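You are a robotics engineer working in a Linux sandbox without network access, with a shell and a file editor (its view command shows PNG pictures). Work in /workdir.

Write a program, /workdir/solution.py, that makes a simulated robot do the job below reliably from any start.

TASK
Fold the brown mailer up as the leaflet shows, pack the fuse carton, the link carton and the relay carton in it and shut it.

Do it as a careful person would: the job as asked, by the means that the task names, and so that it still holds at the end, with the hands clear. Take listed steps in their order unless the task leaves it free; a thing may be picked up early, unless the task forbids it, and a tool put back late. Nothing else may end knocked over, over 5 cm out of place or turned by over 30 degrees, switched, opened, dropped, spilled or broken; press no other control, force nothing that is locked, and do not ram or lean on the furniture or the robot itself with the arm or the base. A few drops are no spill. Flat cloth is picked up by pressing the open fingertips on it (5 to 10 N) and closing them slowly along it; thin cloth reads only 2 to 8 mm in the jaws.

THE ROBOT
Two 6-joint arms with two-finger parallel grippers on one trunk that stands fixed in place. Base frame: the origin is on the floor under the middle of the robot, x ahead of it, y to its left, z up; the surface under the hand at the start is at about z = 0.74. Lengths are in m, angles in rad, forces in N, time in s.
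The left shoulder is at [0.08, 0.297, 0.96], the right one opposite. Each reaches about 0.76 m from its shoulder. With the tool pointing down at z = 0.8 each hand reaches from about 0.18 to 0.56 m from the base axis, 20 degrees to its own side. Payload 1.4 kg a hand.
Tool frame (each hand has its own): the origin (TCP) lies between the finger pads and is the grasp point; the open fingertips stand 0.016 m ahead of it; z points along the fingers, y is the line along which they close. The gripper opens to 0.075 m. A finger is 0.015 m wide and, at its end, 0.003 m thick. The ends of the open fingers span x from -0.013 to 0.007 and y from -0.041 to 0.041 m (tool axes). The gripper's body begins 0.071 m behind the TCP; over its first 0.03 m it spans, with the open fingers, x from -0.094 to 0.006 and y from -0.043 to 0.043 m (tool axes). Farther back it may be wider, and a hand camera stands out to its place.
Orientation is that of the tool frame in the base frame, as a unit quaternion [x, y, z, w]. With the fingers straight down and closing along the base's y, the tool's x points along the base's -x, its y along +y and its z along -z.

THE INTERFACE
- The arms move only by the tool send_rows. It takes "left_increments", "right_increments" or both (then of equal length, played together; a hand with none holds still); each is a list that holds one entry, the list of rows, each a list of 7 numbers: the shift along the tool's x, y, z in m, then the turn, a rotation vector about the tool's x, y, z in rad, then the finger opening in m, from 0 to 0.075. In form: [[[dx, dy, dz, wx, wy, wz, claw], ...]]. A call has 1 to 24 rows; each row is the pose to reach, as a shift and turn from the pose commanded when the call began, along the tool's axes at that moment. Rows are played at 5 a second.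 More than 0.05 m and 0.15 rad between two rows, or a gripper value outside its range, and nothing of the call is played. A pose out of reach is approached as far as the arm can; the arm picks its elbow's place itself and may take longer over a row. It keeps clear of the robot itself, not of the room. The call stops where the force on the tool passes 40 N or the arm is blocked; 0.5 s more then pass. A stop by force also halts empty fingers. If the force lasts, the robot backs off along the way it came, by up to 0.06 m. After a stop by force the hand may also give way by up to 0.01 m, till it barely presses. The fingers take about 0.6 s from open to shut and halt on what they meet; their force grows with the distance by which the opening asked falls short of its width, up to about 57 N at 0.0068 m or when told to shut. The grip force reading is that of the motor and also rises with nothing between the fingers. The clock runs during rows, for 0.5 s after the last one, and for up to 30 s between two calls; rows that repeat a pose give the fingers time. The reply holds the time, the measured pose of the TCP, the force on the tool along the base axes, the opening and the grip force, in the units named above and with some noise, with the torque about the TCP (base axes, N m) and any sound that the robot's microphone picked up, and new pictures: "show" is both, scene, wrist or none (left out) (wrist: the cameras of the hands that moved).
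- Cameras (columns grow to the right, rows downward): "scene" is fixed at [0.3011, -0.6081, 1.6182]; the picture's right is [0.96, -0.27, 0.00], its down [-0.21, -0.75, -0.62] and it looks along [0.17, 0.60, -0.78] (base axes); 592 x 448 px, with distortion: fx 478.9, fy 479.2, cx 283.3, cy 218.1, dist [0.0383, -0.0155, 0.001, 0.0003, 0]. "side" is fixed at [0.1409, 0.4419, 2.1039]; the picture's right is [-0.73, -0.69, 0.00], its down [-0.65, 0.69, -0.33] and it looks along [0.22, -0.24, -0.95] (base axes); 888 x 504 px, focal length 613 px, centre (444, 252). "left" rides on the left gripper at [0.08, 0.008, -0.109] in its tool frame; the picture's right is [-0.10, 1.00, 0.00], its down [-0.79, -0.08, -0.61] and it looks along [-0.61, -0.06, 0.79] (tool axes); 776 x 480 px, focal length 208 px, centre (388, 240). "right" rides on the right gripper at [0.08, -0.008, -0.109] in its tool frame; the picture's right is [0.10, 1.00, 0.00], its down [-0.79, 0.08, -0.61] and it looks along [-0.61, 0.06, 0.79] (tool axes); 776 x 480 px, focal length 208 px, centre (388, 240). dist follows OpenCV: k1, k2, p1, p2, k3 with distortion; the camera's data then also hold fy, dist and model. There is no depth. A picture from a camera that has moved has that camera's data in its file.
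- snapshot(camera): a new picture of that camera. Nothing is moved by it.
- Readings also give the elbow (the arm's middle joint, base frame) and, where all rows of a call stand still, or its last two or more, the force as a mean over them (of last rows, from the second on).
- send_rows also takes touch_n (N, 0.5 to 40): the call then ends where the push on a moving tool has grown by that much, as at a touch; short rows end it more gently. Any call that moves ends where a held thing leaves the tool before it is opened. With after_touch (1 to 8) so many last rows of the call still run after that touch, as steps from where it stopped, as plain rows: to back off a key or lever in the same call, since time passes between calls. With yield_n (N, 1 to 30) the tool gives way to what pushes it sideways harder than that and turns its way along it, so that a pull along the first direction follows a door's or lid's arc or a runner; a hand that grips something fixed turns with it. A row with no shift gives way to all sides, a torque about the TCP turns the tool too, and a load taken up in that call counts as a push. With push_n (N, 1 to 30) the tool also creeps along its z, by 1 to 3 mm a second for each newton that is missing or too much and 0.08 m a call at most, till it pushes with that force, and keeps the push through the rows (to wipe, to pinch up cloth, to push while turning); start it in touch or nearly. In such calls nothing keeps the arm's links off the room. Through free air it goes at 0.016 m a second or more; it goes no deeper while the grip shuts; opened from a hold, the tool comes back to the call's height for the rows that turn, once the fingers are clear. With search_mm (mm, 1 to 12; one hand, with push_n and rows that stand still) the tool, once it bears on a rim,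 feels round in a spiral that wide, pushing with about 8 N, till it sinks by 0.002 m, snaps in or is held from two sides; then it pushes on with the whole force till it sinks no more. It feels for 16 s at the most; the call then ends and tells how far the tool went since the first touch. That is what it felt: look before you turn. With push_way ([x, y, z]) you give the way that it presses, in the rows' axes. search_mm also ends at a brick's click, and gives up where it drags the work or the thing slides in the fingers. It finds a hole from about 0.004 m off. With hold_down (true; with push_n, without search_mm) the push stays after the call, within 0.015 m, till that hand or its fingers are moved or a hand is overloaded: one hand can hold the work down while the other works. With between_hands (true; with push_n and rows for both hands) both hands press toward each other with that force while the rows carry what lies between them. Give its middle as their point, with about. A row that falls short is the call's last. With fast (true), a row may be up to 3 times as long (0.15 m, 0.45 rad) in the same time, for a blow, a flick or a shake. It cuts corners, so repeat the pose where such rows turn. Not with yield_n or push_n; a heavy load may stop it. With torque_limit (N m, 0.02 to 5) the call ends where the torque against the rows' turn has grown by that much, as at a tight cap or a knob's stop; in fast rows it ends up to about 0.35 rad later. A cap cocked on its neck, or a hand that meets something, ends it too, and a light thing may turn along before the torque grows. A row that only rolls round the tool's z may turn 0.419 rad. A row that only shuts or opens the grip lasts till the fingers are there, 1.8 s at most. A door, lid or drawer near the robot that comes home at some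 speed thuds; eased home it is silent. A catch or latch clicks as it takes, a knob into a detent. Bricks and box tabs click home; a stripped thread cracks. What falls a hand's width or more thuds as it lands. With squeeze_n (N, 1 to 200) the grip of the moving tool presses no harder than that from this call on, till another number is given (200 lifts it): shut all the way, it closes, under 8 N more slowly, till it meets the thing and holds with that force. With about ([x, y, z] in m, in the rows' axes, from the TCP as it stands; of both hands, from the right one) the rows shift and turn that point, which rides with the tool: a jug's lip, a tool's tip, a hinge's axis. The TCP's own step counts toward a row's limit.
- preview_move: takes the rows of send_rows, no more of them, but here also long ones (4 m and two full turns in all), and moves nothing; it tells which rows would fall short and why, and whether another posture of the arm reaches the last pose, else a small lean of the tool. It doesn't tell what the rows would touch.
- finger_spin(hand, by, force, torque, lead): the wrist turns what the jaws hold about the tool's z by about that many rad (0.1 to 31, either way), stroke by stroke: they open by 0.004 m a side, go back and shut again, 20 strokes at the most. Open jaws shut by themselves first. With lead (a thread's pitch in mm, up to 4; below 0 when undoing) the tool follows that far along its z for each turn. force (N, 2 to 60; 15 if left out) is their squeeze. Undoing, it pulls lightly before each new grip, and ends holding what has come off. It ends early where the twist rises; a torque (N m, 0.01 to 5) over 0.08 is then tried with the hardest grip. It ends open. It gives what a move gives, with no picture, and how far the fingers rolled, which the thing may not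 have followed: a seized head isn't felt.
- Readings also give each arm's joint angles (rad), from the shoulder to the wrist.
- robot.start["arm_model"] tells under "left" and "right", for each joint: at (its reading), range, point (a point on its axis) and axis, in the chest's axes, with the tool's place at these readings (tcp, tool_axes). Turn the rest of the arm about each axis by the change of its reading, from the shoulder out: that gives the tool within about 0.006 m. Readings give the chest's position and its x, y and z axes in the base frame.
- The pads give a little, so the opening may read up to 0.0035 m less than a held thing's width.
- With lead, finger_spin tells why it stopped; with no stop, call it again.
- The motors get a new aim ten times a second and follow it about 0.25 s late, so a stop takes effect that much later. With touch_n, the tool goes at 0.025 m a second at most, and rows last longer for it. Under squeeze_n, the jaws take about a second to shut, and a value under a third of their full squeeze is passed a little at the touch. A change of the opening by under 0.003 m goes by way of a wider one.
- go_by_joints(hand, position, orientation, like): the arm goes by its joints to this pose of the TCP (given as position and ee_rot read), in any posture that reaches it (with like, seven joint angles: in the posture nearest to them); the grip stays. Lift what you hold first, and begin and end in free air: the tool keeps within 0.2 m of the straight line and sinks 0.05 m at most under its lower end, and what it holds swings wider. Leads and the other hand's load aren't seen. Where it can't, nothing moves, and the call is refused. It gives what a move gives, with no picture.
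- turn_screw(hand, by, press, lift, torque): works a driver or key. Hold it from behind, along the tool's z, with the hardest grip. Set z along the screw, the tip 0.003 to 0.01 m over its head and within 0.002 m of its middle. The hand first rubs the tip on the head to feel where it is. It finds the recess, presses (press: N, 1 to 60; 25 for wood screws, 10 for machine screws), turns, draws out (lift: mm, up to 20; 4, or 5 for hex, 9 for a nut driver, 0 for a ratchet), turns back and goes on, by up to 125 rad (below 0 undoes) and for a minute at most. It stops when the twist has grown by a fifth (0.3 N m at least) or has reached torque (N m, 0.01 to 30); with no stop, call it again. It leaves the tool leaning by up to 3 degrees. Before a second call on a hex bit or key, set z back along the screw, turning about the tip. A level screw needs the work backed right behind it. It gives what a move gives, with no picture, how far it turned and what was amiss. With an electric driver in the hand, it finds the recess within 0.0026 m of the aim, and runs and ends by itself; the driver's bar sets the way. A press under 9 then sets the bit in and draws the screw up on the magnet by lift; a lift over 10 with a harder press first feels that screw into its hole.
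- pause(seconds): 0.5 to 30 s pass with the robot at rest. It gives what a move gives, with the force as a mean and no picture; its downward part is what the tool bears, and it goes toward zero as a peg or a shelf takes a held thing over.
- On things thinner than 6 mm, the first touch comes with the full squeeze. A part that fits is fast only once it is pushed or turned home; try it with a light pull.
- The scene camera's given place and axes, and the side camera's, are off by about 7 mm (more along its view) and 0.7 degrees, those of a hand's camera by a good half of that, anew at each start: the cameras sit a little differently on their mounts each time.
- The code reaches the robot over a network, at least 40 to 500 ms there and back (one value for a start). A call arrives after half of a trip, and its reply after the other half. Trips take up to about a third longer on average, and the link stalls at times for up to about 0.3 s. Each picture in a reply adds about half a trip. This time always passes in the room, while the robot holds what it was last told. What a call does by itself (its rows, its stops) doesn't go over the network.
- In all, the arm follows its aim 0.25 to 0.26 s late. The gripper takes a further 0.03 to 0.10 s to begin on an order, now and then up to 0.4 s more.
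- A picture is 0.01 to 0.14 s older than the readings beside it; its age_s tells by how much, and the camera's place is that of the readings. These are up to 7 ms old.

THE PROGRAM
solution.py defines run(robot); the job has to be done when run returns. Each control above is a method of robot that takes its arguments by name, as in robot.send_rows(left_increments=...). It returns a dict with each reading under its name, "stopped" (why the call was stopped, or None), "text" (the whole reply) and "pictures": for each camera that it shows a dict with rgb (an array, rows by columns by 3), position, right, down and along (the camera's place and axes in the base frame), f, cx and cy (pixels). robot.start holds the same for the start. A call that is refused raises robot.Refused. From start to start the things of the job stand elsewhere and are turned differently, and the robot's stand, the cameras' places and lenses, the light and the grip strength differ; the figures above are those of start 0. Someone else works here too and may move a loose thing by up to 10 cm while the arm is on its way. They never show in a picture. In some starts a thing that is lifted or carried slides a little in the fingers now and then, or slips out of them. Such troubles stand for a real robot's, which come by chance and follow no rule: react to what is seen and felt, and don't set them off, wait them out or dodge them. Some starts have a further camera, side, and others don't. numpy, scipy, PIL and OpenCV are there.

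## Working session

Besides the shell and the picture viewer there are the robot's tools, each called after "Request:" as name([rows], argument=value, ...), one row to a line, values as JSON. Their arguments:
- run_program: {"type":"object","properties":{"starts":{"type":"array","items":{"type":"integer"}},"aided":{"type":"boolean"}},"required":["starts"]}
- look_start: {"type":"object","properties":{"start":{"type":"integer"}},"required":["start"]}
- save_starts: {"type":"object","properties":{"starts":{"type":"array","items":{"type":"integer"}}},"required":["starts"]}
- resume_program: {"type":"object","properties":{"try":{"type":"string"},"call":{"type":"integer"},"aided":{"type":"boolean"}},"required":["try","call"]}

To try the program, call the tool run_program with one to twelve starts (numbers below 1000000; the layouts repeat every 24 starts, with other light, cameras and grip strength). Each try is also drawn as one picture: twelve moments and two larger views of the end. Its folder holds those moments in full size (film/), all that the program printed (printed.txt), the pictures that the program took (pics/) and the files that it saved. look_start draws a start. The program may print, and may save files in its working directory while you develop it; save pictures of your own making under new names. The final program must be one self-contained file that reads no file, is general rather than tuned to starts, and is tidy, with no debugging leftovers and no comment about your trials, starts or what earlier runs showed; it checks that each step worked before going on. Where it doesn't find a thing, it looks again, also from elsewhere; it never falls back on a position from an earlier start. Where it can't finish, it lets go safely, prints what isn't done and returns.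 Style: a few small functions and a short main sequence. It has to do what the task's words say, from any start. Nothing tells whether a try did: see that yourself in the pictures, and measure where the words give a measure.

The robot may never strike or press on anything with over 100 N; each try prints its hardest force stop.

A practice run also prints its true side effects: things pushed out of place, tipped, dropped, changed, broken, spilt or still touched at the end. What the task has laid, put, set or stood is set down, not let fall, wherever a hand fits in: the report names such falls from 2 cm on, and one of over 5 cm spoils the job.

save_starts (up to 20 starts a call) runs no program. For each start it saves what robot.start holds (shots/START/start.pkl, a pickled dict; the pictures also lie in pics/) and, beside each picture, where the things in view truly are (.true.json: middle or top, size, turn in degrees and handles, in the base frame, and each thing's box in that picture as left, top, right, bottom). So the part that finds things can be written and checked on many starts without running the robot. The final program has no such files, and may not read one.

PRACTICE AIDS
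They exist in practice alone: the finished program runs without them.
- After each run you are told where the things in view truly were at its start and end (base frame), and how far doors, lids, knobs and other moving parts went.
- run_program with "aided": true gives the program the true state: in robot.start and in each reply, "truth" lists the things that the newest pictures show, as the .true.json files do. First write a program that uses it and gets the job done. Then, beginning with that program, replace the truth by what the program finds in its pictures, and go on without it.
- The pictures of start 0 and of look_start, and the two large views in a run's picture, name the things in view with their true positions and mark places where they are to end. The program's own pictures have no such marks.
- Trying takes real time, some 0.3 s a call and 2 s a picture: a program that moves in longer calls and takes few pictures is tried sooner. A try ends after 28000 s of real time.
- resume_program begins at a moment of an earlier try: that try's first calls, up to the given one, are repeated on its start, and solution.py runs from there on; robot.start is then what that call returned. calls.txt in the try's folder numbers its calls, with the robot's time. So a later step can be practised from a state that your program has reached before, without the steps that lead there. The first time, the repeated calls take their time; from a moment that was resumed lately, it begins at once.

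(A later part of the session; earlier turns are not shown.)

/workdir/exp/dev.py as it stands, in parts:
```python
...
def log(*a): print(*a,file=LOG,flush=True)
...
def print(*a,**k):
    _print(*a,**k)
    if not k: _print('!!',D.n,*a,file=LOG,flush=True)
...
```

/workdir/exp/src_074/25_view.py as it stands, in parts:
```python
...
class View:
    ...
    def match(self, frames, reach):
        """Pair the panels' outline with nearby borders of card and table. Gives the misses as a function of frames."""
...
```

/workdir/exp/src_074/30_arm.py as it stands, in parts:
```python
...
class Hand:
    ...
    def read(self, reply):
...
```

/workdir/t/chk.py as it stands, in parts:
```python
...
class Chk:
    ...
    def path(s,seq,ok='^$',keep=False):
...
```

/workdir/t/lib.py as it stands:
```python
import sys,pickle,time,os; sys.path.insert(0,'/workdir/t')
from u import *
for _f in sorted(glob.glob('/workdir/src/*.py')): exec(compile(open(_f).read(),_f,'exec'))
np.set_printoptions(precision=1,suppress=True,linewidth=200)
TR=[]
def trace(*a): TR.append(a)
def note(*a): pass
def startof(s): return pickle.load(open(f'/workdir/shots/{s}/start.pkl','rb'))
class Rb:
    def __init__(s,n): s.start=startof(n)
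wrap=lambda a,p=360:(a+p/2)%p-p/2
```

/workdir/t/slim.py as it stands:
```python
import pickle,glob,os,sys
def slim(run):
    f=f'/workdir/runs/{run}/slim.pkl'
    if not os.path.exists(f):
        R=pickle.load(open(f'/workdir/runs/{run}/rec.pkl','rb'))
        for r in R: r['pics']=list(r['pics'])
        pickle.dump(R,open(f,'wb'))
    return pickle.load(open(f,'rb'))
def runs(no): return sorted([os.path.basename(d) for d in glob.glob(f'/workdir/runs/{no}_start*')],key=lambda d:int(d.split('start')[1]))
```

```bash
cd /workdir && python3 t/tb.py 074; cat t/sh.py; python3 t/sh.py 074
```

```text
74 60 R1|83/ 15 |90/ 66 |69/111 g 2 z 0 |72/108 g 9 z 9 |72/107 |72/108 g10 z 3 |74/106 g10 z 5 
74 60 L2|84/  9 |99/ 55 |81/ 99 g 9 z 0*|81/ 99 g 9 z16 |81/ 98 |90/ 89 
74 61 L1|81/ 12 |92/ 64 |69/111 g 9 z 1 |70/110 g 9 z13 |70/108 |70/110 g 9 z 2 |73/107 g 9 z 7 
74 61 R2|85/ 10 |99/ 56 |70/110 g 3 z21 |70/110 g 9 z13 |69/109 |70/110 g 9 z 0 |80/100 g10 z 8*
74 62 R1|82/ 15 |91/ 65 |69/111 g 2 z 4 |70/110 g 9 z13 |70/108 |70/110 g 2 z 1 |72/108 g 9 z 6 
74 62 L2|85/ 10 |99/ 56 |82/ 98 g 9 z 0*|82/ 98 g10 z10 |82/ 97 |92/ 88 
74 64 R1|85/ 11 |92/ 63 |70/110 g 2 z 3 |70/110 g 9 z13 |69/109 |69/111 g 2 z 7 |76/104 g 9 z 9 
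74 64 L2|84/ 11 |99/ 56 |80/100 g10 z 0 |81/ 99 g 9 z10*|81/ 98 |88/ 91 
74 65 L1|78/ 18 |90/ 66 |71/110 g 9 z 1 |74/106 g 9 z10 |74/105 |76/104 g 9 z-1 |76/104 g10 z 1 
74 65 R2|88/  9 |98/ 57 |70/110 g 3 z20 |70/110 g 9 z14 |70/109 |70/110 g 9 z-2 |80/101 g 9 z 8*
74 66 R1|81/ 12 |91/ 65 |69/111 g 2 z 6 |71/109 g 9 z12 |72/107 |73/107 g 9 z 0 |75/104 g13 z 1 
74 66 L2|87/ 10 |99/ 56 |76/104 g 9 z 0 |80/100 g 9 z 6*|80/ 99 |95/ 86 
74 67 L1|79/ 14 |91/ 65 |73/107 g 9 z 2 |76/104 g 9 z 8 |76/103 |78/102 g 9 z 1 |79/101 g 9 z 7 
74 67 R2|86/  8 |99/ 58 |69/111 g 3 z19 |74/107 g 9 z15 |76/103 |78/102 g 3 z21 |81/100 g 9 z 7*
74 68 L1|85/ 14 |92/ 65 |76/104 g 9 z 1 |80/101 g10 z 4 |79/100 |80/100 g 9 z 0 |80/100 g 9 z 6*
74 68 R2|83/ 11 |99/ 56 |69/110 g10 z 0 |81/100 g 9 z 6*|81/ 98 |89/ 90 
74 69 R1|82/ 12 |92/ 63 |69/111 g 9 z 0 |69/111 g 9 z13 |70/108 |69/111 g 9 z 2 |71/109 g 9 z12 
74 69 L2|85/ 11 |98/ 57 |70/110 g 9 z 0 |81/100 g 9 z10*|81/ 99 |92/ 89 
74 70 L1|79/ 13 |92/ 65 |70/111 g 9 z 0 |70/110 g 9 z13 |70/108 |69/111 g 9 z 3 |71/109 g 9 z14 
74 70 R2|85/ 10 |99/ 56 |69/111 g 3 z20 |80/100 g 3 z18*|80/ 99 |87/ 92 
74 71 R1|83/ 13 |92/ 64 |70/110 g 2 z 4 |74/106 g 9 z 6 |75/104 |75/105 g 9 z 1 |76/104 g 9 z 7 
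74 71 L2|86/ 10 |99/ 57 |77/103 g 9 z 0 |81/100 g 9 z 6*|81/ 98 |90/ 90 
exec(open('/workdir/t/lib.py').read())
import re
from slim import slim,runs
for no in sys.argv[1].split(','):
  for run in runs(no):
    R=slim(run); L=open(f'/workdir/runs/{run}/log.txt').read().splitlines(); o=[]
    for l in L:
        if m:=re.match(r'(\d+) \d+s holds',l):
            if o: break
            r=R[int(m[1])-1]; M0=r['M']; o=[f"w{r['A']['wing',-1]:.0f}/{r['A']['wing',1]:.0f} t{r['A']['tuck']:.0f} P{R[int(m[1])-3]['r']['right_ft_force'][2]:.0f}"]
        if m:=re.match(r'(\d+) \d+s (lead \((48|50|53|71|82|90)|squared)',l):
            r=R[int(m[1])-1]; A=r['A']; o.append(f"{A['back']+A['lid']-90:.0f}/{A['tuck']:3.0f} {wrap(r['M'][2]-M0[2]):+2.0f}")
    if o: print(run[1:3],run[9:],' | '.join(o))
74 60 w99/98 t1 P23 | 36/ 60 +1 | 44/ 86 +1 | 50/105 +1 | 66/110 +1 | 72/102 +2 | 85/ 89 +2 | 92/ 88 +3
74 61 w98/98 t0 P23 | 43/ 60 +0 | 50/ 85 +0 | 55/108 +0 | 70/115 +0 | 78/100 +0 | 91/ 90 +0 | 91/ 89 +1
74 62 w99/98 t-0 P23 | 44/ 56 +0 | 51/ 83 +0 | 59/101 +0 | 72/109 +0 | 79/100 +0 | 92/ 89 +0 | 92/ 88 +2
74 64 w99/100 t0 P21 | 45/ 57 +0 | 52/ 81 +0 | 60/ 98 +0 | 73/ 92 -3 | 82/ 61 -3 | 88/ 43 -3 | 55/ 42 -1
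74 65 w98/78 t-0 P21 | 23/ 52 +35 | 24/ 51 +35 | 24/ 51 +35
74 66 w98/97 t1 P22 | 39/ 59 -1 | 45/ 88 -1 | 52/108 -1 | 69/114 -1 | 75/ 99 +0 | 92/ 88 +0 | 92/ 88 +1
74 67 w100/94 t-4 P22 | 43/ 60 +0 | 51/ 86 +0 | 56/108 +0 | 73/112 +0 | 78/104 +0 | 92/ 89 +0 | 92/ 89 +1
74 68 w99/94 t0 P21 | 38/ 58 -1 | 45/ 85 -1 | 52/105 -1 | 69/111 -1 | 74/ 97 -1 | 92/ 88 -1 | 92/ 88 +1
74 69 w99/98 t1 P18 | 44/ 59 +0 | 50/ 86 +0 | 57/105 +0 | 73/112 +0 | 79/100 +0 | 92/ 89 +0 | 92/ 88 +2
74 70 w100/79 t1 P21 | 23/ 53 +40 | 24/ 52 +41 | 24/ 52 +45 | 24/ 52 +67 | 24/ 52 +68
74 71 w99/98 t2 P22 | 44/ 59 -1 | 50/ 87 -1 | 58/107 -1 | 74/113 -1 | 79/105 -1 | 92/ 89 -1 | 92/ 88 +0
```

```bash
cd /workdir && for s in 65 70 67 68 60; do echo "---- $s"; awk '/== fold_wing/{f=1} /== shut/{f=0} f' runs/074_start$s/log.txt | cut -c1-190; done
```

```text
---- 65
499 == fold_wing 1 912s
503    look 278 0.37 [-0.  0.  0.] lid+4  
506 921s hold front l e[-1 0 -1] F[2 2 8] g2.3 (432, -2, -90, 0) 
510    look 638 0.53 [-4. -1.  1.] lid+4 tuck-3  
513 935s twisted r e[3 1 1] F[4 1 -3] g1.8 (430, -3, -92, 1) lid=3 front=91 wingR=89
515 940s left r e[-1 1 0] F[-2 2 0] g29.9 (430, -3, -91, 0) wingR=43
520 963s over r e[2 2 -2] F[1 3 1] g15.4  wingR=165
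526    look 554 0.41 [ 0.  1. -1.]   
526 == fold_wing -1 973s
527 976s left l e[-1 0 -1] F[1 -1 -1] g26.4  back=84 lid=-1 front=90 wingR=78
532    look 488 0.29 [-1.  1. -1.]   
535 988s hold front r e[1 0 -1] F[0 -1 10] g2.4 (430, -3, -92, 0) 
539    look 538 0.36 [ 1. -1. -0.]   
542 1002s twisted l e[0 1 1] F[-2 0 -1] g2.3 (428, -2, -91, 1) wingL=88 back=85 lid=3 front=91
544 1007s left l e[0 1 0] F[1 1 -1] g30.1 (428, -2, -91, 0) wingL=43 back=86
549 1029s over l e[-1 -1 -2] F[0 2 -1] g15.0  wingL=166 lid=-0
555    look 499 0.39 [-1.  1. -0.] front+3  
---- 70
511 == fold_wing 1 965s
515    look 449 0.39 [ 1. -0.  0.]   
518 975s hold front l e[-2 0 -1] F[0 1 12] g2.5  
522    look 626 0.52 [-4.  0.  0.] lid+3  
525 989s twisted r e[0 1 1] F[3 0 -1] g2.0 (422, 3, -90, 2) front=91 wingR=89
527 994s left r e[-1 0 0] F[-1 4 -1] g30.1 (422, 2, -90, 0) wingR=44
532 1016s over r e[2 2 0] F[1 2 0] g15.1  front=90 wingR=166
538    look 430 0.44 [0. 0. 1.] lid+3 front-3  
538 == fold_wing -1 1027s
539 1030s left l e[0 -1 -3] F[1 0 -2] g25.4  back=84 lid=-1 wingR=79
544    look 341 0.63 [-1. -1.  0.]   
547 1042s hold front r e[0 0 -1] F[1 -1 7] g2.6 (421, 2, -90, 0) 
551    look 614 0.51 [ 5. -1. -0.] front-3 tuck+5  
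554 1056s twisted l e[-2 2 1] F[-5 0 -2] g2.2 (420, 3, -89, 1) back=85 wingL=89 lid=4
556 1061s left l e[0 0 0] F[2 3 -1] g30.0 (420, 3, -89, 0) wingL=44
561 1083s over l e[-1 -2 -1] F[-1 1 -1] g14.7  wingL=168 lid=-2
567    look 597 0.46 [1. 0. 0.] wingL-8 front-3  
---- 67
528 == fold_wing 1 981s
532    look 429 0.45 [ 1. -1. -0.]   
535 991s hold front l e[-1 1 -1] F[2 3 6] g2.7  
539    look 744 0.49 [-1. -1.  1.]   
542 1005s twisted r e[-1 1 0] F[1 0 0] g2.2 (421, -4, -90, 1) lid=2 wingR=88
544 1010s left r e[0 0 0] F[-1 4 -1] g30.0 (421, -4, -90, 0) lid=1 wingR=43
549 1032s over r e[2 2 -2] F[2 -1 -1] g15.2 (420, -4, -90, 0) lid=2 wingR=164
555    look 512 0.45 [-0.  1.  1.] wingR+3  
555 == fold_wing -1 1043s
556 1046s left l e[0 1 -1] F[1 0 -3] g25.8  front=89 back=85 lid=-1 wingR=94
561    look 382 0.44 [-1.  0.  0.]   
564 1058s hold front r e[1 -1 -1] F[3 -3 9] g2.5 (421, -4, -90, 0) outerR=90
568    look 563 0.46 [ 1. -2. -0.]   
571 1072s twisted l e[0 1 2] F[-3 0 -3] g2.0 (420, -3, -89, 2) front=91 wingL=88 lid=2
573 1077s left l e[0 0 -2] F[1 4 -1] g30.0 (420, -3, -89, 0) back=86 wingL=43
578 1100s over l e[0 -1 -1] F[0 -1 0] g15.2  wingL=167 lid=0
584    look 548 0.31 [0. 1. 0.] wingL-3  
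---- 68
483 == fold_wing 1 1050s
487    look 299 0.5 [ 1. -2.  1.] lid+3  
490 1062s hold front l e[-1 0 -1] F[1 2 11] g2.6 (426, -10, -90, 0) 
494    look 578 0.45 [ 1. -3.  1.]   
497 1078s twisted r e[-2 -1 1] F[3 0 -1] g2.0 (426, -10, -90, 1) wingR=88
499 1084s left r e[-1 1 -1] F[-1 3 -1] g29.8 (426, -10, -90, 0) wingR=44
504 1106s over r e[1 3 -1] F[1 1 0] g15.3  lid=3 wingR=164
510    look 327 0.6 [ 1. -2.  1.] wingR+3  
510 == fold_wing -1 1118s
511 1122s left l e[0 0 -1] F[2 2 -1] g26.5  back=85 lid=-1 wingR=94
516    look 209 0.49 [-0. -3.  0.] tuck+4  
519 1137s hold front r e[0 0 -1] F[-2 2 8] g2.5 (425, -10, -90, 0) 
523    look 488 0.6 [ 3. -2. -1.] tuck+3  
526 1153s twisted l e[-1 1 1] F[0 3 -4] g2.0 (424, -10, -90, 1) wingL=88 lid=4
528 1158s left l e[2 1 -1] F[1 1 -1] g29.8 (424, -10, -90, 0) back=86 wingL=43
533 1181s over l e[-1 -2 -1] F[0 0 0] g15.1  wingL=166 lid=-1
539    look 381 0.47 [ 1. -2.  1.]   
---- 60
482 == fold_wing 1 1006s
486    look 422 0.39 [ 2. -2.  0.]   
489 1017s hold front l e[-2 -2 -1] F[0 0 10] g2.6 (436, -1, -88, 0) 
493    look 690 0.52 [ 1. -1. -0.] lid+3  
496 1033s twisted r e[-1 1 0] F[3 -1 0] g2.3  lid=2 wingR=88
498 1038s left r e[0 1 -1] F[-1 0 -1] g30.3 (436, -2, -88, 0) lid=1 wingR=43
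503 1060s over r e[2 3 -2] F[1 -1 -2] g14.5 (436, -1, -88, 0) lid=3 wingR=165
509    look 511 0.51 [ 1.  0. -0.]   
509 == fold_wing -1 1072s
510 1076s left l e[-1 0 0] F[1 0 -2] g25.8  back=84 lid=-1 wingR=98
515    look 460 0.51 [ 0. -1. -1.]   
518 1089s hold front r e[0 1 -1] F[-1 2 8] g2.7 (437, -1, -88, 0) 
522    look 689 0.5 [ 2. -3. -1.]   
525 1104s twisted l e[-1 0 0] F[-4 -1 -1] g2.3 (436, -1, -87, 1) wingL=88 lid=4
527 1109s left l e[0 -1 0] F[1 3 -1] g30.2 (436, -1, -87, 0) wingL=43
532 1132s over l e[-2 -1 -2] F[-1 0 -1] g14.7 (436, -1, -88, 0) wingL=166 lid=-1
538    look 561 0.42 [ 1. -1.  1.]   
```

```bash
cd /workdir && for s in 60 61 62 64 65 66 67 68 69 70 71; do echo "---- $s"; awk '/== roll_side/{f++} f==1' runs/074_start$s/log.txt | grep -E "home|slid|pressed|heard|look" | sed -E 's/ e\[[^]]*\]//; s/(back|front)E[LR]=[0-9]+ ?//g; s/\{.heard.: .([a-z, ]*).*/\1/; s/^[0-9]+ [0-9]+s //; s/\([^)]*\)//; s/(outer|inner)[LR]=[0-9]+//g; s/ +/ /g' | tail -n +3 | cut -c1-50 | tr '\n' '|'; echo; done
```

```text
---- 60
326 look 536 0.65 [ 0. -1. -0.] |home l F[-1 -3 0] g1.9 rimR=69 front=83 lid=2|slid r F[2 -4 9] g9.4 rimR=72 tuck=4|home r F[2 -1 3] g9.6 |slid r F[0 -2 5] g9.6 rimR=74 |home l F[-1 -3 2] g1.9 rimR=77 |slid r F[1 -3 10] g9.3 | # 347 click, click|pressed r F[-2 1 17] g43.8 rimR=81 |357 look 686 0.69 [ 3. -0. -0.] lid+4 outerR+3 rim|
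---- 61
342 look 378 0.44 [-1. 0. -0.] |home l F[2 2 1] g8.8 rimL=69 front=83|slid l F[1 -3 13] g8.8 |home l F[1 1 2] g9.1 |slid l F[0 -2 7] g9.4 rimL=73 |home l F[-1 -2 1] g9.2 rimL=75|slid l F[-1 -3 7] g9.1 rimL=77 | # 359 click, click|pressed l F[2 0 17] g43.4 rimL=81 |369 look 711 0.39 [ 1. -0. -0.] rimL+9 innerL-9 |
---- 62
342 look 563 0.71 [-1. 0. 0.] front-3 |home l F[0 0 4] g1.9 rimR=69 front=83 lid=3|slid r F[2 -5 13] g8.8 |home l F[-2 -3 1] g1.9 rimR=70 tuck=4|slid r F[3 -3 6] g9.4 rimR=72|home r F[0 0 1] g9.2 |slid r F[1 -1 7] g9.2 rimR=74| # 362 click, click|pressed r F[1 -3 18] g43.8 rimR=81|372 look 420 0.45 [0. 0. 0.] rimR+8 innerR-8 |
---- 64
324 look 428 0.8 [ 2. -1. 1.] |home l F[-2 -1 3] g2.1 rimR=70 front=83|slid r F[3 -4 13] g9.0 |home l F[0 2 7] g2.1 rimR=69 back=87 lid=3|slid r F[1 -4 9] g9.3 rimR=76|home r F[-2 1 1] g9.2 |slid r F[-1 -2 7] g9.2 rimR=77| # 342 click, click|pressed r F[-4 0 18] g43.3 rimR=81|352 look 682 0.41 [-0. 1. -0.] rimR+8 innerR-8 |
---- 65
341 look 563 0.5 [1. 0. 0.] |home l F[-1 0 1] g9.1 rimL=71 lid=3 front=83|slid l F[-1 -2 10] g9.1 rimL=74 |home l F[0 -1 -1] g8.7 rimL=76 back=86|slid l F[0 0 1] g9.7 |home l F[0 0 0] g8.9 rimL=77|slid l F[-2 -3 13] g8.9 | # 358 click, click|pressed l F[1 0 18] g43.2 rimL=82 |368 look 491 0.31 [-0. 1. 0.] rimL+8 innerL-8 fron|
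---- 66
370 look 474 0.36 [ 1. 1. -0.] front+3 |home l F[-2 2 6] g2.0 front=83 rimR=69 |slid r F[1 -2 12] g9.1 rimR=71 |home r F[0 1 0] g9.2 rimR=73|slid r F[0 -1 1] g12.6 rimR=75 |home r F[0 0 -1] g12.7 |slid r F[2 -4 0] g9.2 rimR=76| # 387 click, click|pressed r F[0 -1 17] g43.1 rimR=82 lid=1|397 look 613 0.45 [-2. 1. 0.] lid+3 rimR+8 innerR-|
---- 67
365 look 331 0.37 [-1. -0. 0.] |home l F[1 0 2] g9.4 rimL=73 front=83 lid=3|slid l F[0 -3 8] g9.4 rimL=76|home l F[-1 -1 1] g9.1 rimL=78|slid l F[-2 -4 7] g9.2 |home l F[-2 -1 0] g9.2 |slid l F[-2 -2 10] g9.2 | # 386 click, click|pressed l F[0 0 18] g43.7 rimL=82|396 look 623 0.32 [1. 0. 0.] rimL+7 innerL-7 front|
---- 68
325 look 277 0.54 [-0. -3. 0.] tuck-4 |home l F[-3 -4 1] g9.2 front=83 rimL=76 lid=2|slid l F[1 2 4] g9.6 rimL=80|home l F[0 1 0] g9.4 | # 341 click, click|slid l F[0 -1 6] g9.4 rimL=80|pressed l F[3 -1 16] g43.5 |353 look 469 0.36 [ 2. -1. 1.] lid+3 rimL+8 innerL|
---- 69
318 look 476 0.79 [ 0. -1. -0.] |home r F[-2 2 0] g8.9 rimR=69 front=83|slid r F[1 -1 13] g8.9 |home r F[-2 2 2] g8.6 |slid r F[1 -3 12] g8.7 rimR=71 |home r F[0 1 1] g9.2 |slid r F[2 -3 9] g9.4 rimR=75 | # 334 click, click|pressed r F[-4 -1 17] g43.6 rimR=81 |342 look 491 0.45 [ 1. 1. -0.] lid+3 rimR+10 inner|
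---- 70
352 look 402 0.5 [-2. -1. 0.] |home l F[1 -1 0] g9.1 front=83 rimL=70 |slid l F[0 -3 13] g9.1 |home l F[1 1 3] g8.8 back=86 lid=3|slid l F[0 -3 14] g8.9 rimL=71 |home l F[-1 -3 0] g12.7 rimL=74 |slid l F[2 2 4] g8.8 rimL=76| # 371 click, click|pressed l F[4 -1 17] g43.0 rimL=80 |381 look 712 0.42 [ 2. -1. 0.] rimL+9 innerL-9 |
---- 71
358 look 407 0.48 [ 1. 0. -0.] |home l F[-1 -2 4] g2.3 front=83 rimR=70 |slid r F[0 -1 6] g9.2 rimR=74 |home r F[1 -2 1] g9.0 |slid r F[1 -2 7] g9.0 rimR=76|home r F[1 -2 0] g9.5 rimR=77|slid r F[0 -1 5] g9.5 rimR=78| # 375 click, click|pressed r F[-3 0 19] g43.5 rimR=82 |385 look 721 0.46 [-0. 1. -0.] rimR+8 innerR-8 |
```

```bash
cd /workdir && cat t/slim.py; cat > t/wg.py <<'EOF'
exec(open('/workdir/t/lib.py').read())
import re
from slim import slim,runs
for no in sys.argv[1].split(','):
  for run in runs(no):
    R=slim(run); L=open(f'/workdir/runs/{run}/log.txt').read().splitlines(); sd=0
    for l in L:
        if ' == ' in l: sd=int(l.split()[3]) if 'fold_wing' in l else 0
        if sd and (m:=re.match(r'(\d+) \d+s over',l)):
            n=int(m[1]); print(run[1:3],run[9:],'LR'[sd>0],n,' '.join(f"{r['call'][:4]}:{r['A']['wing',sd]:.0f}" for r in R[n-4:n+7]))
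EOF
python3 t/wg.py 074,072
```

```text
import pickle,glob,os,sys
def slim(run):
    f=f'/workdir/runs/{run}/slim.pkl'
    if not os.path.exists(f):
        R=pickle.load(open(f'/workdir/runs/{run}/rec.pkl','rb'))
        for r in R: r['pics']=list(r['pics'])
        pickle.dump(R,open(f,'wb'))
    return pickle.load(open(f,'rb'))
def runs(no): return sorted([os.path.basename(d) for d in glob.glob(f'/workdir/runs/{no}_start*')],key=lambda d:int(d.split('start')[1]))
74 60 R 503 send:140 send:160 paus:165 snap:165 send:98 send:98 send:98 paus:98 snap:98 snap:98 send:98
74 60 L 532 send:144 send:164 paus:166 snap:166 send:99 send:99 send:99 paus:99 snap:99 snap:99 send:99
74 61 R 521 send:141 send:164 paus:164 snap:164 send:98 send:98 send:98 paus:98 snap:98 snap:98 send:98
74 61 L 550 send:148 send:167 paus:167 snap:167 send:98 send:98 send:98 paus:98 snap:98 snap:98 send:98
74 62 R 527 send:142 send:162 paus:165 snap:165 send:98 send:98 send:98 paus:98 snap:98 snap:98 send:98
74 62 L 556 send:147 send:167 paus:167 snap:167 send:99 send:99 send:99 paus:99 snap:99 snap:99 send:99
74 64 R 543 send:143 send:167 paus:168 snap:168 send:100 send:100 send:100 paus:100 snap:100 snap:100 send:100
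74 64 L 572 send:150 send:167 paus:167 snap:167 send:99 send:99 send:99 paus:99 snap:99 snap:99 send:99
74 65 R 520 send:144 send:165 paus:165 snap:165 send:73 send:78 send:78 paus:78 snap:78 snap:78 send:78
74 65 L 549 send:148 send:166 paus:166 snap:166 send:98 send:98 send:98 paus:98 snap:98 snap:98 send:98
74 66 R 571 send:141 send:165 paus:165 snap:165 send:97 send:97 send:97 paus:97 snap:97 snap:97 send:97
74 66 L 600 send:142 send:168 paus:165 snap:165 send:98 send:98 send:98 paus:98 snap:98 snap:98 send:98
74 67 R 549 send:141 send:166 paus:164 snap:164 send:94 send:94 send:94 paus:94 snap:94 snap:94 send:94
74 67 L 578 send:145 send:167 paus:167 snap:167 send:100 send:100 send:100 paus:100 snap:100 snap:100 send:100
74 68 R 504 send:139 send:161 paus:164 snap:164 send:94 send:94 send:94 paus:94 snap:94 snap:94 send:94
74 68 L 533 send:147 send:166 paus:166 snap:166 send:99 send:99 send:99 paus:99 snap:99 snap:99 send:99
74 69 R 493 send:140 send:160 paus:165 snap:165 send:98 send:98 send:98 paus:98 snap:98 snap:98 send:98
74 69 L 522 send:146 send:166 paus:166 snap:166 send:99 send:99 send:99 paus:99 snap:99 snap:99 send:99
74 70 R 532 send:144 send:167 paus:166 snap:166 send:76 send:79 send:79 paus:79 snap:79 snap:79 send:79
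74 70 L 561 send:149 send:168 paus:168 snap:168 send:100 send:100 send:100 paus:100 snap:100 snap:100 send:100
74 71 R 539 send:139 send:164 paus:164 snap:164 send:98 send:98 send:98 paus:98 snap:98 snap:98 send:98
74 71 L 568 send:143 send:166 paus:166 snap:166 send:99 send:99 send:99 paus:99 snap:99 snap:99 send:99
72 49 R 517 send:143 send:167 paus:166 snap:166 send:97 send:97 send:97 paus:97 snap:97 snap:97 send:97
72 49 L 546 send:146 send:166 paus:166 snap:166 send:100 send:100 send:100 paus:100 snap:100 snap:100 send:100
72 50 R 499 send:140 send:164 paus:164 snap:164 send:98 send:98 send:98 paus:98 snap:98 snap:98 send:98
72 50 L 528 send:145 send:166 paus:166 snap:166 send:98 send:98 send:98 paus:98 snap:98 snap:98 send:98
72 51 R 522 send:143 send:165 paus:165 snap:165 send:98 send:98 send:98 paus:98 snap:98 snap:98 send:98
72 51 L 551 send:146 send:167 paus:167 snap:167 send:99 send:99 send:99 paus:99 snap:99 snap:99 send:99
72 52 R 509 send:143 send:162 paus:165 snap:165 send:90 send:90 send:90 paus:90 snap:90 snap:90 send:90
72 52 L 538 send:150 send:167 paus:167 snap:167 send:99 send:99 send:99 paus:99 snap:99 snap:99 send:99
72 53 R 522 send:142 send:165 paus:165 snap:165 send:95 send:95 send:95 paus:95 snap:95 snap:95 send:95
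72 53 L 551 send:147 send:166 paus:166 snap:166 send:100 send:100 send:100 paus:100 snap:100 snap:100 send:100
72 55 R 519 send:137 send:163 paus:163 snap:163 send:98 send:98 send:98 paus:98 snap:98 snap:98 send:98
72 55 L 548 send:141 send:165 paus:164 snap:164 send:97 send:97 send:97 paus:97 snap:97 snap:97 send:97
72 56 R 512 send:145 send:166 paus:166 snap:166 send:97 send:97 send:97 paus:97 snap:97 snap:97 send:97
72 56 L 541 send:144 send:166 paus:166 snap:166 send:98 send:98 send:98 paus:98 snap:98 snap:98 send:98
72 57 R 483 send:140 send:166 paus:164 snap:164 send:96 send:96 send:96 paus:96 snap:96 snap:96 send:96
72 57 L 512 send:151 send:167 paus:167 snap:167 send:99 send:99 send:99 paus:99 snap:99 snap:99 send:99
72 58 R 532 send:139 send:160 paus:165 snap:165 send:89 send:89 send:89 paus:89 snap:89 snap:89 send:89
72 58 L 561 send:145 send:166 paus:166 snap:166 send:99 send:99 send:99 paus:99 snap:99 snap:99 send:99
72 59 R 487 send:145 send:163 paus:165 snap:165 send:97 send:97 send:97 paus:97 snap:97 snap:97 send:97
72 59 L 516 send:148 send:166 paus:166 snap:166 send:98 send:98 send:98 paus:98 snap:98 snap:98 send:98
```

```bash
cd /workdir && cat t/show.py; cat t/geo.py; python3 - <<'EOF'
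import sys; sys.path.insert(0,'/workdir/t')
from slim import slim
for s,n in (65,520),(70,532),(60,503),(67,549),(61,521):
    R=slim(f'074_start{s}')
    for r in R[n-3:n+2]:
        x=r['r']
        if 'right_ft_force' in x: print(s,r['n'],r['call'],x['right_ft_force'],x['right_moment'],x['right_finger_gap'],x['right_gripper_force'],x['right_position'],x['left_ft_force'],{k:r['A'][k] for k in('back','lid',('wing',1))},r['M'])
EOF
```

```text
import sys,glob,os; sys.path.insert(0,'/workdir/t')
from u import *
# show.py run pattern cols scale [x0 y0 x1 y1]
d=sorted(glob.glob('/workdir/runs/*'+('' if sys.argv[1]=='-' else sys.argv[1])))[-1]
fs=[f for p in sys.argv[2].split(',') for f in sorted(glob.glob(f'{d}/pics/{p}.png'))]
print(d,len(fs))
if os.path.exists('/workdir/v/a.jpg'): os.remove('/workdir/v/a.jpg')
mont(fs,'/workdir/v/a.jpg',int(sys.argv[3]),float(sys.argv[4]),[int(a) for a in sys.argv[5:9]])
# convex piece model of the robot (dev only)
from scipy.spatial import ConvexHull
import itertools
def box(x,y,z): return np.array(list(itertools.product(x,y,z)),float)
def cyl(a,b,r,n=10):
    a,b=np.array(a,float),np.array(b,float); d=(b-a)/np.linalg.norm(b-a); u=np.cross(d,X if abs(d[0])<.8 else Y); u/=np.linalg.norm(u); v=np.cross(d,u)
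    t=np.arange(n)*2*np.pi/n; ring=r*(np.cos(t)[:,None]*u+np.sin(t)[:,None]*v); return np.r_[a+ring,b+ring]
def hand_parts(gap,side):
    P={}
    for s in(1,-1):
        sec=lambda x0,th,z:box((x0,7),(s*gap/2,s*(gap/2+th)),(z,))
        P['f%+d'%s]=np.r_[sec(-6,3,16),sec(-48,19,-35)]
        P['F%+d'%s]=np.r_[sec(-48,19,-35),sec(-90,27,-55),sec(-92,35,-72)]
    P['body']=box((-94,6),(-45,45),(-71,-92)); P['motor']=cyl((-44,0,-92),(-44,0,-198),30)
    P['cam']=box((66,102),(-8*side-18,-8*side+18),(-138,-102)); P['rod']=cyl((-20,0,-132),(80,-8*side,-125),7,6)
    return P
def arm_parts(h,q,gap):
    qq=h.bend(q); F=h.base@h.chain.links(qq); T=F[-1]@h.chain.tool
    P={k:carry(T,v) for k,v in hand_parts(gap,h.side).items()}
    p=np.array([carry(f,a) for f,a in zip(F,h.chain.points)]); ax=np.array([f[:3,:3]@a for f,a in zip(F,h.chain.axes)])
    w=carry(T,(-44,0,-166)); out=ax[4]*np.sign(ax[4]@(p[4]-w))
    P['m5']=cyl(w+30*out,w+88*out,31); P['l4']=np.r_[cyl(p[3]-35*ax[3],p[3]+35*ax[3],32),cyl(w+30*out,w+60*out,31)]
    P['fore']=cyl(p[2],p[3],36)
    return P
def card_parts(B,angles):
    F=panel_frames(angles); P={}
    for n,(_,_,_,o) in PANELS.items(): P[n if isinstance(n,str) else '%s%+d'%n]=carry(B@F[n],np.r_[np.c_[o,0*o[:,0]],np.c_[o,0*o[:,0]+3]])
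    return P
def wire(im,prj,P,col,s=1):
    for v in P.values():
        H=ConvexHull(v); uv=prj(v)*s
        for i,(sx,nb) in enumerate(zip(H.simplices,H.neighbors)):
            for k in range(3):
                if nb[k]>i and H.equations[i,:3]@H.equations[nb[k],:3]<.99:
                    a,b=np.delete(sx,k); cv2.line(im,tuple((uv[a]*16).astype(int)),tuple((uv[b]*16).astype(int)),col,1,cv2.LINE_AA,4)
65 518 send_rows [1.8, -0.9, 0.0] [0.06, 0.01, 0.0] 0.0154 1.2 [0.4912, -0.0598, 0.8801] [0.2, 0.1, 9.1] {'back': 86.3, 'lid': 2.2, ('wing', 1): 165.3} (430, -3, -91, 0)
65 519 pause [2.7, -0.5, 0.8] [0.03, -0.04, 0.07] 0.0154 0.8 [0.4909, -0.0596, 0.8801] [-1.1, 1.1, 8.4] {'back': 86.3, 'lid': 2.2, ('wing', 1): 165.3} (430, -3, -91, 0)
65 521 send_rows [-3.1, 0.7, 0.5] [0.02, -0.01, -0.02] 0.068 0.6 [0.4844, -0.1185, 0.8845] [-0.7, -0.2, 8.4] {'back': 86.3, 'lid': -2.6, ('wing', 1): 73.4} (430, -3, -91, 0)
65 522 send_rows [3.4, -0.5, -1.0] [-0.03, -0.02, -0.05] 0.0677 0.0 [0.4235, -0.1708, 0.9033] [-0.5, 1.2, 8.2] {'back': 83.5, 'lid': -2.6, ('wing', 1): 78.0} (430, -3, -91, 0)
70 530 send_rows [4.3, -1.2, -0.4] [0.02, 0.03, 0.04] 0.0137 1.0 [0.4911, -0.0594, 0.8735] [-0.2, 1.5, 9.8] {'back': 86.5, 'lid': 2.7, ('wing', 1): 167.2} (422, 2, -90, 0)
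70 531 pause [1.9, -1.1, 0.4] [-0.06, 0.04, 0.01] 0.0151 0.9 [0.4911, -0.0592, 0.8737] [-1.1, 2.4, 10.5] {'back': 86.5, 'lid': 1.5, ('wing', 1): 166.0} (422, 2, -90, 0)
70 533 send_rows [0.6, -0.2, 1.2] [0.0, 0.04, 0.02] 0.0686 0.4 [0.4852, -0.1151, 0.8773] [-1.1, 0.6, 10.3] {'back': 86.5, 'lid': -3.9, ('wing', 1): 76.3} (422, 2, -90, 0)
70 534 send_rows [2.9, 0.2, 0.2] [-0.03, -0.01, -0.01] 0.0686 0.1 [0.4236, -0.1655, 0.8979] [-0.4, 2.2, 10.8] {'back': 84.1, 'lid': -3.9, ('wing', 1): 78.8} (422, 2, -90, 0)
60 501 send_rows [6.8, -1.0, -0.2] [0.08, 0.01, 0.02] 0.0183 1.2 [0.4991, -0.0591, 0.883] [-1.1, -0.5, 7.8] {'back': 86.7, 'lid': 1.6, ('wing', 1): 160.3} (436, -1, -88, 0)
60 502 pause [-0.8, -1.5, -1.7] [0.09, -0.01, 0.02] 0.0145 0.9 [0.4993, -0.0587, 0.8833] [-0.5, 0.5, 8.5] {'back': 86.7, 'lid': 2.8, ('wing', 1): 164.7} (436, -1, -88, 0)
60 504 send_rows [-3.2, 0.0, -0.8] [0.03, -0.05, 0.03] 0.0688 0.0 [0.4984, -0.1186, 0.888] [0.1, -0.2, 9.0] {'back': 84.4, 'lid': -1.3, ('wing', 1): 98.4} (436, -1, -88, 0)
60 505 send_rows [1.7, 1.3, -1.9] [0.04, -0.02, 0.01] 0.0688 0.1 [0.4333, -0.1739, 0.902] [-0.5, 1.4, 9.3] {'back': 84.4, 'lid': -1.3, ('wing', 1): 98.4} (436, -1, -88, 0)
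67 547 send_rows [7.8, -1.1, -1.1] [0.01, 0.03, 0.09] 0.0135 1.6 [0.4856, -0.0655, 0.8793] [-0.2, 0.8, 7.6] {'back': 87.4, 'lid': 2.4, ('wing', 1): 166.2} (421, -4, -90, 0)
67 548 pause [-1.3, -1.6, -0.6] [-0.01, -0.01, -0.01] 0.0152 1.0 [0.4849, -0.0653, 0.8791] [-0.4, 0.6, 7.1] {'back': 87.4, 'lid': 2.5, ('wing', 1): 164.5} (420, -4, -90, 0)
67 550 send_rows [2.1, 0.0, -0.6] [-0.03, 0.04, -0.01] 0.0681 0.1 [0.4824, -0.1227, 0.8834] [0.6, 0.0, 6.6] {'back': 84.6, 'lid': -1.6, ('wing', 1): 93.5} (420, -4, -90, 0)
67 551 send_rows [4.0, -0.3, -0.7] [-0.05, -0.01, -0.01] 0.0681 0.1 [0.4183, -0.1743, 0.9027] [-0.3, 0.5, 7.7] {'back': 84.6, 'lid': -1.6, ('wing', 1): 93.5} (420, -4, -90, 0)
61 519 send_rows [3.3, -1.8, 0.5] [0.07, 0.06, 0.02] 0.0152 0.9 [0.4864, -0.0563, 0.8753] [-1.2, 0.8, 9.0] {'back': 86.2, 'lid': 1.4, ('wing', 1): 164.5} (420, 7, -89, 0)
61 520 pause [2.0, -1.5, 0.0] [0.04, 0.04, 0.04] 0.0152 1.0 [0.4861, -0.0562, 0.8753] [-1.3, 0.6, 9.3] {'back': 86.2, 'lid': 1.6, ('wing', 1): 164.4} (420, 7, -89, 0)
61 522 send_rows [1.3, 0.0, 0.4] [0.01, 0.03, 0.0] 0.068 0.1 [0.4865, -0.1138, 0.8781] [-0.5, 0.5, 8.9] {'back': 84.2, 'lid': -1.2, ('wing', 1): 98.4} (420, 7, -89, 0)
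61 523 send_rows [3.4, -0.9, -1.1] [-0.02, -0.01, -0.02] 0.068 0.0 [0.4231, -0.1671, 0.8997] [-0.7, 0.2, 9.4] {'back': 84.2, 'lid': -1.2, ('wing', 1): 98.4} (420, 7, -89, 0)
```

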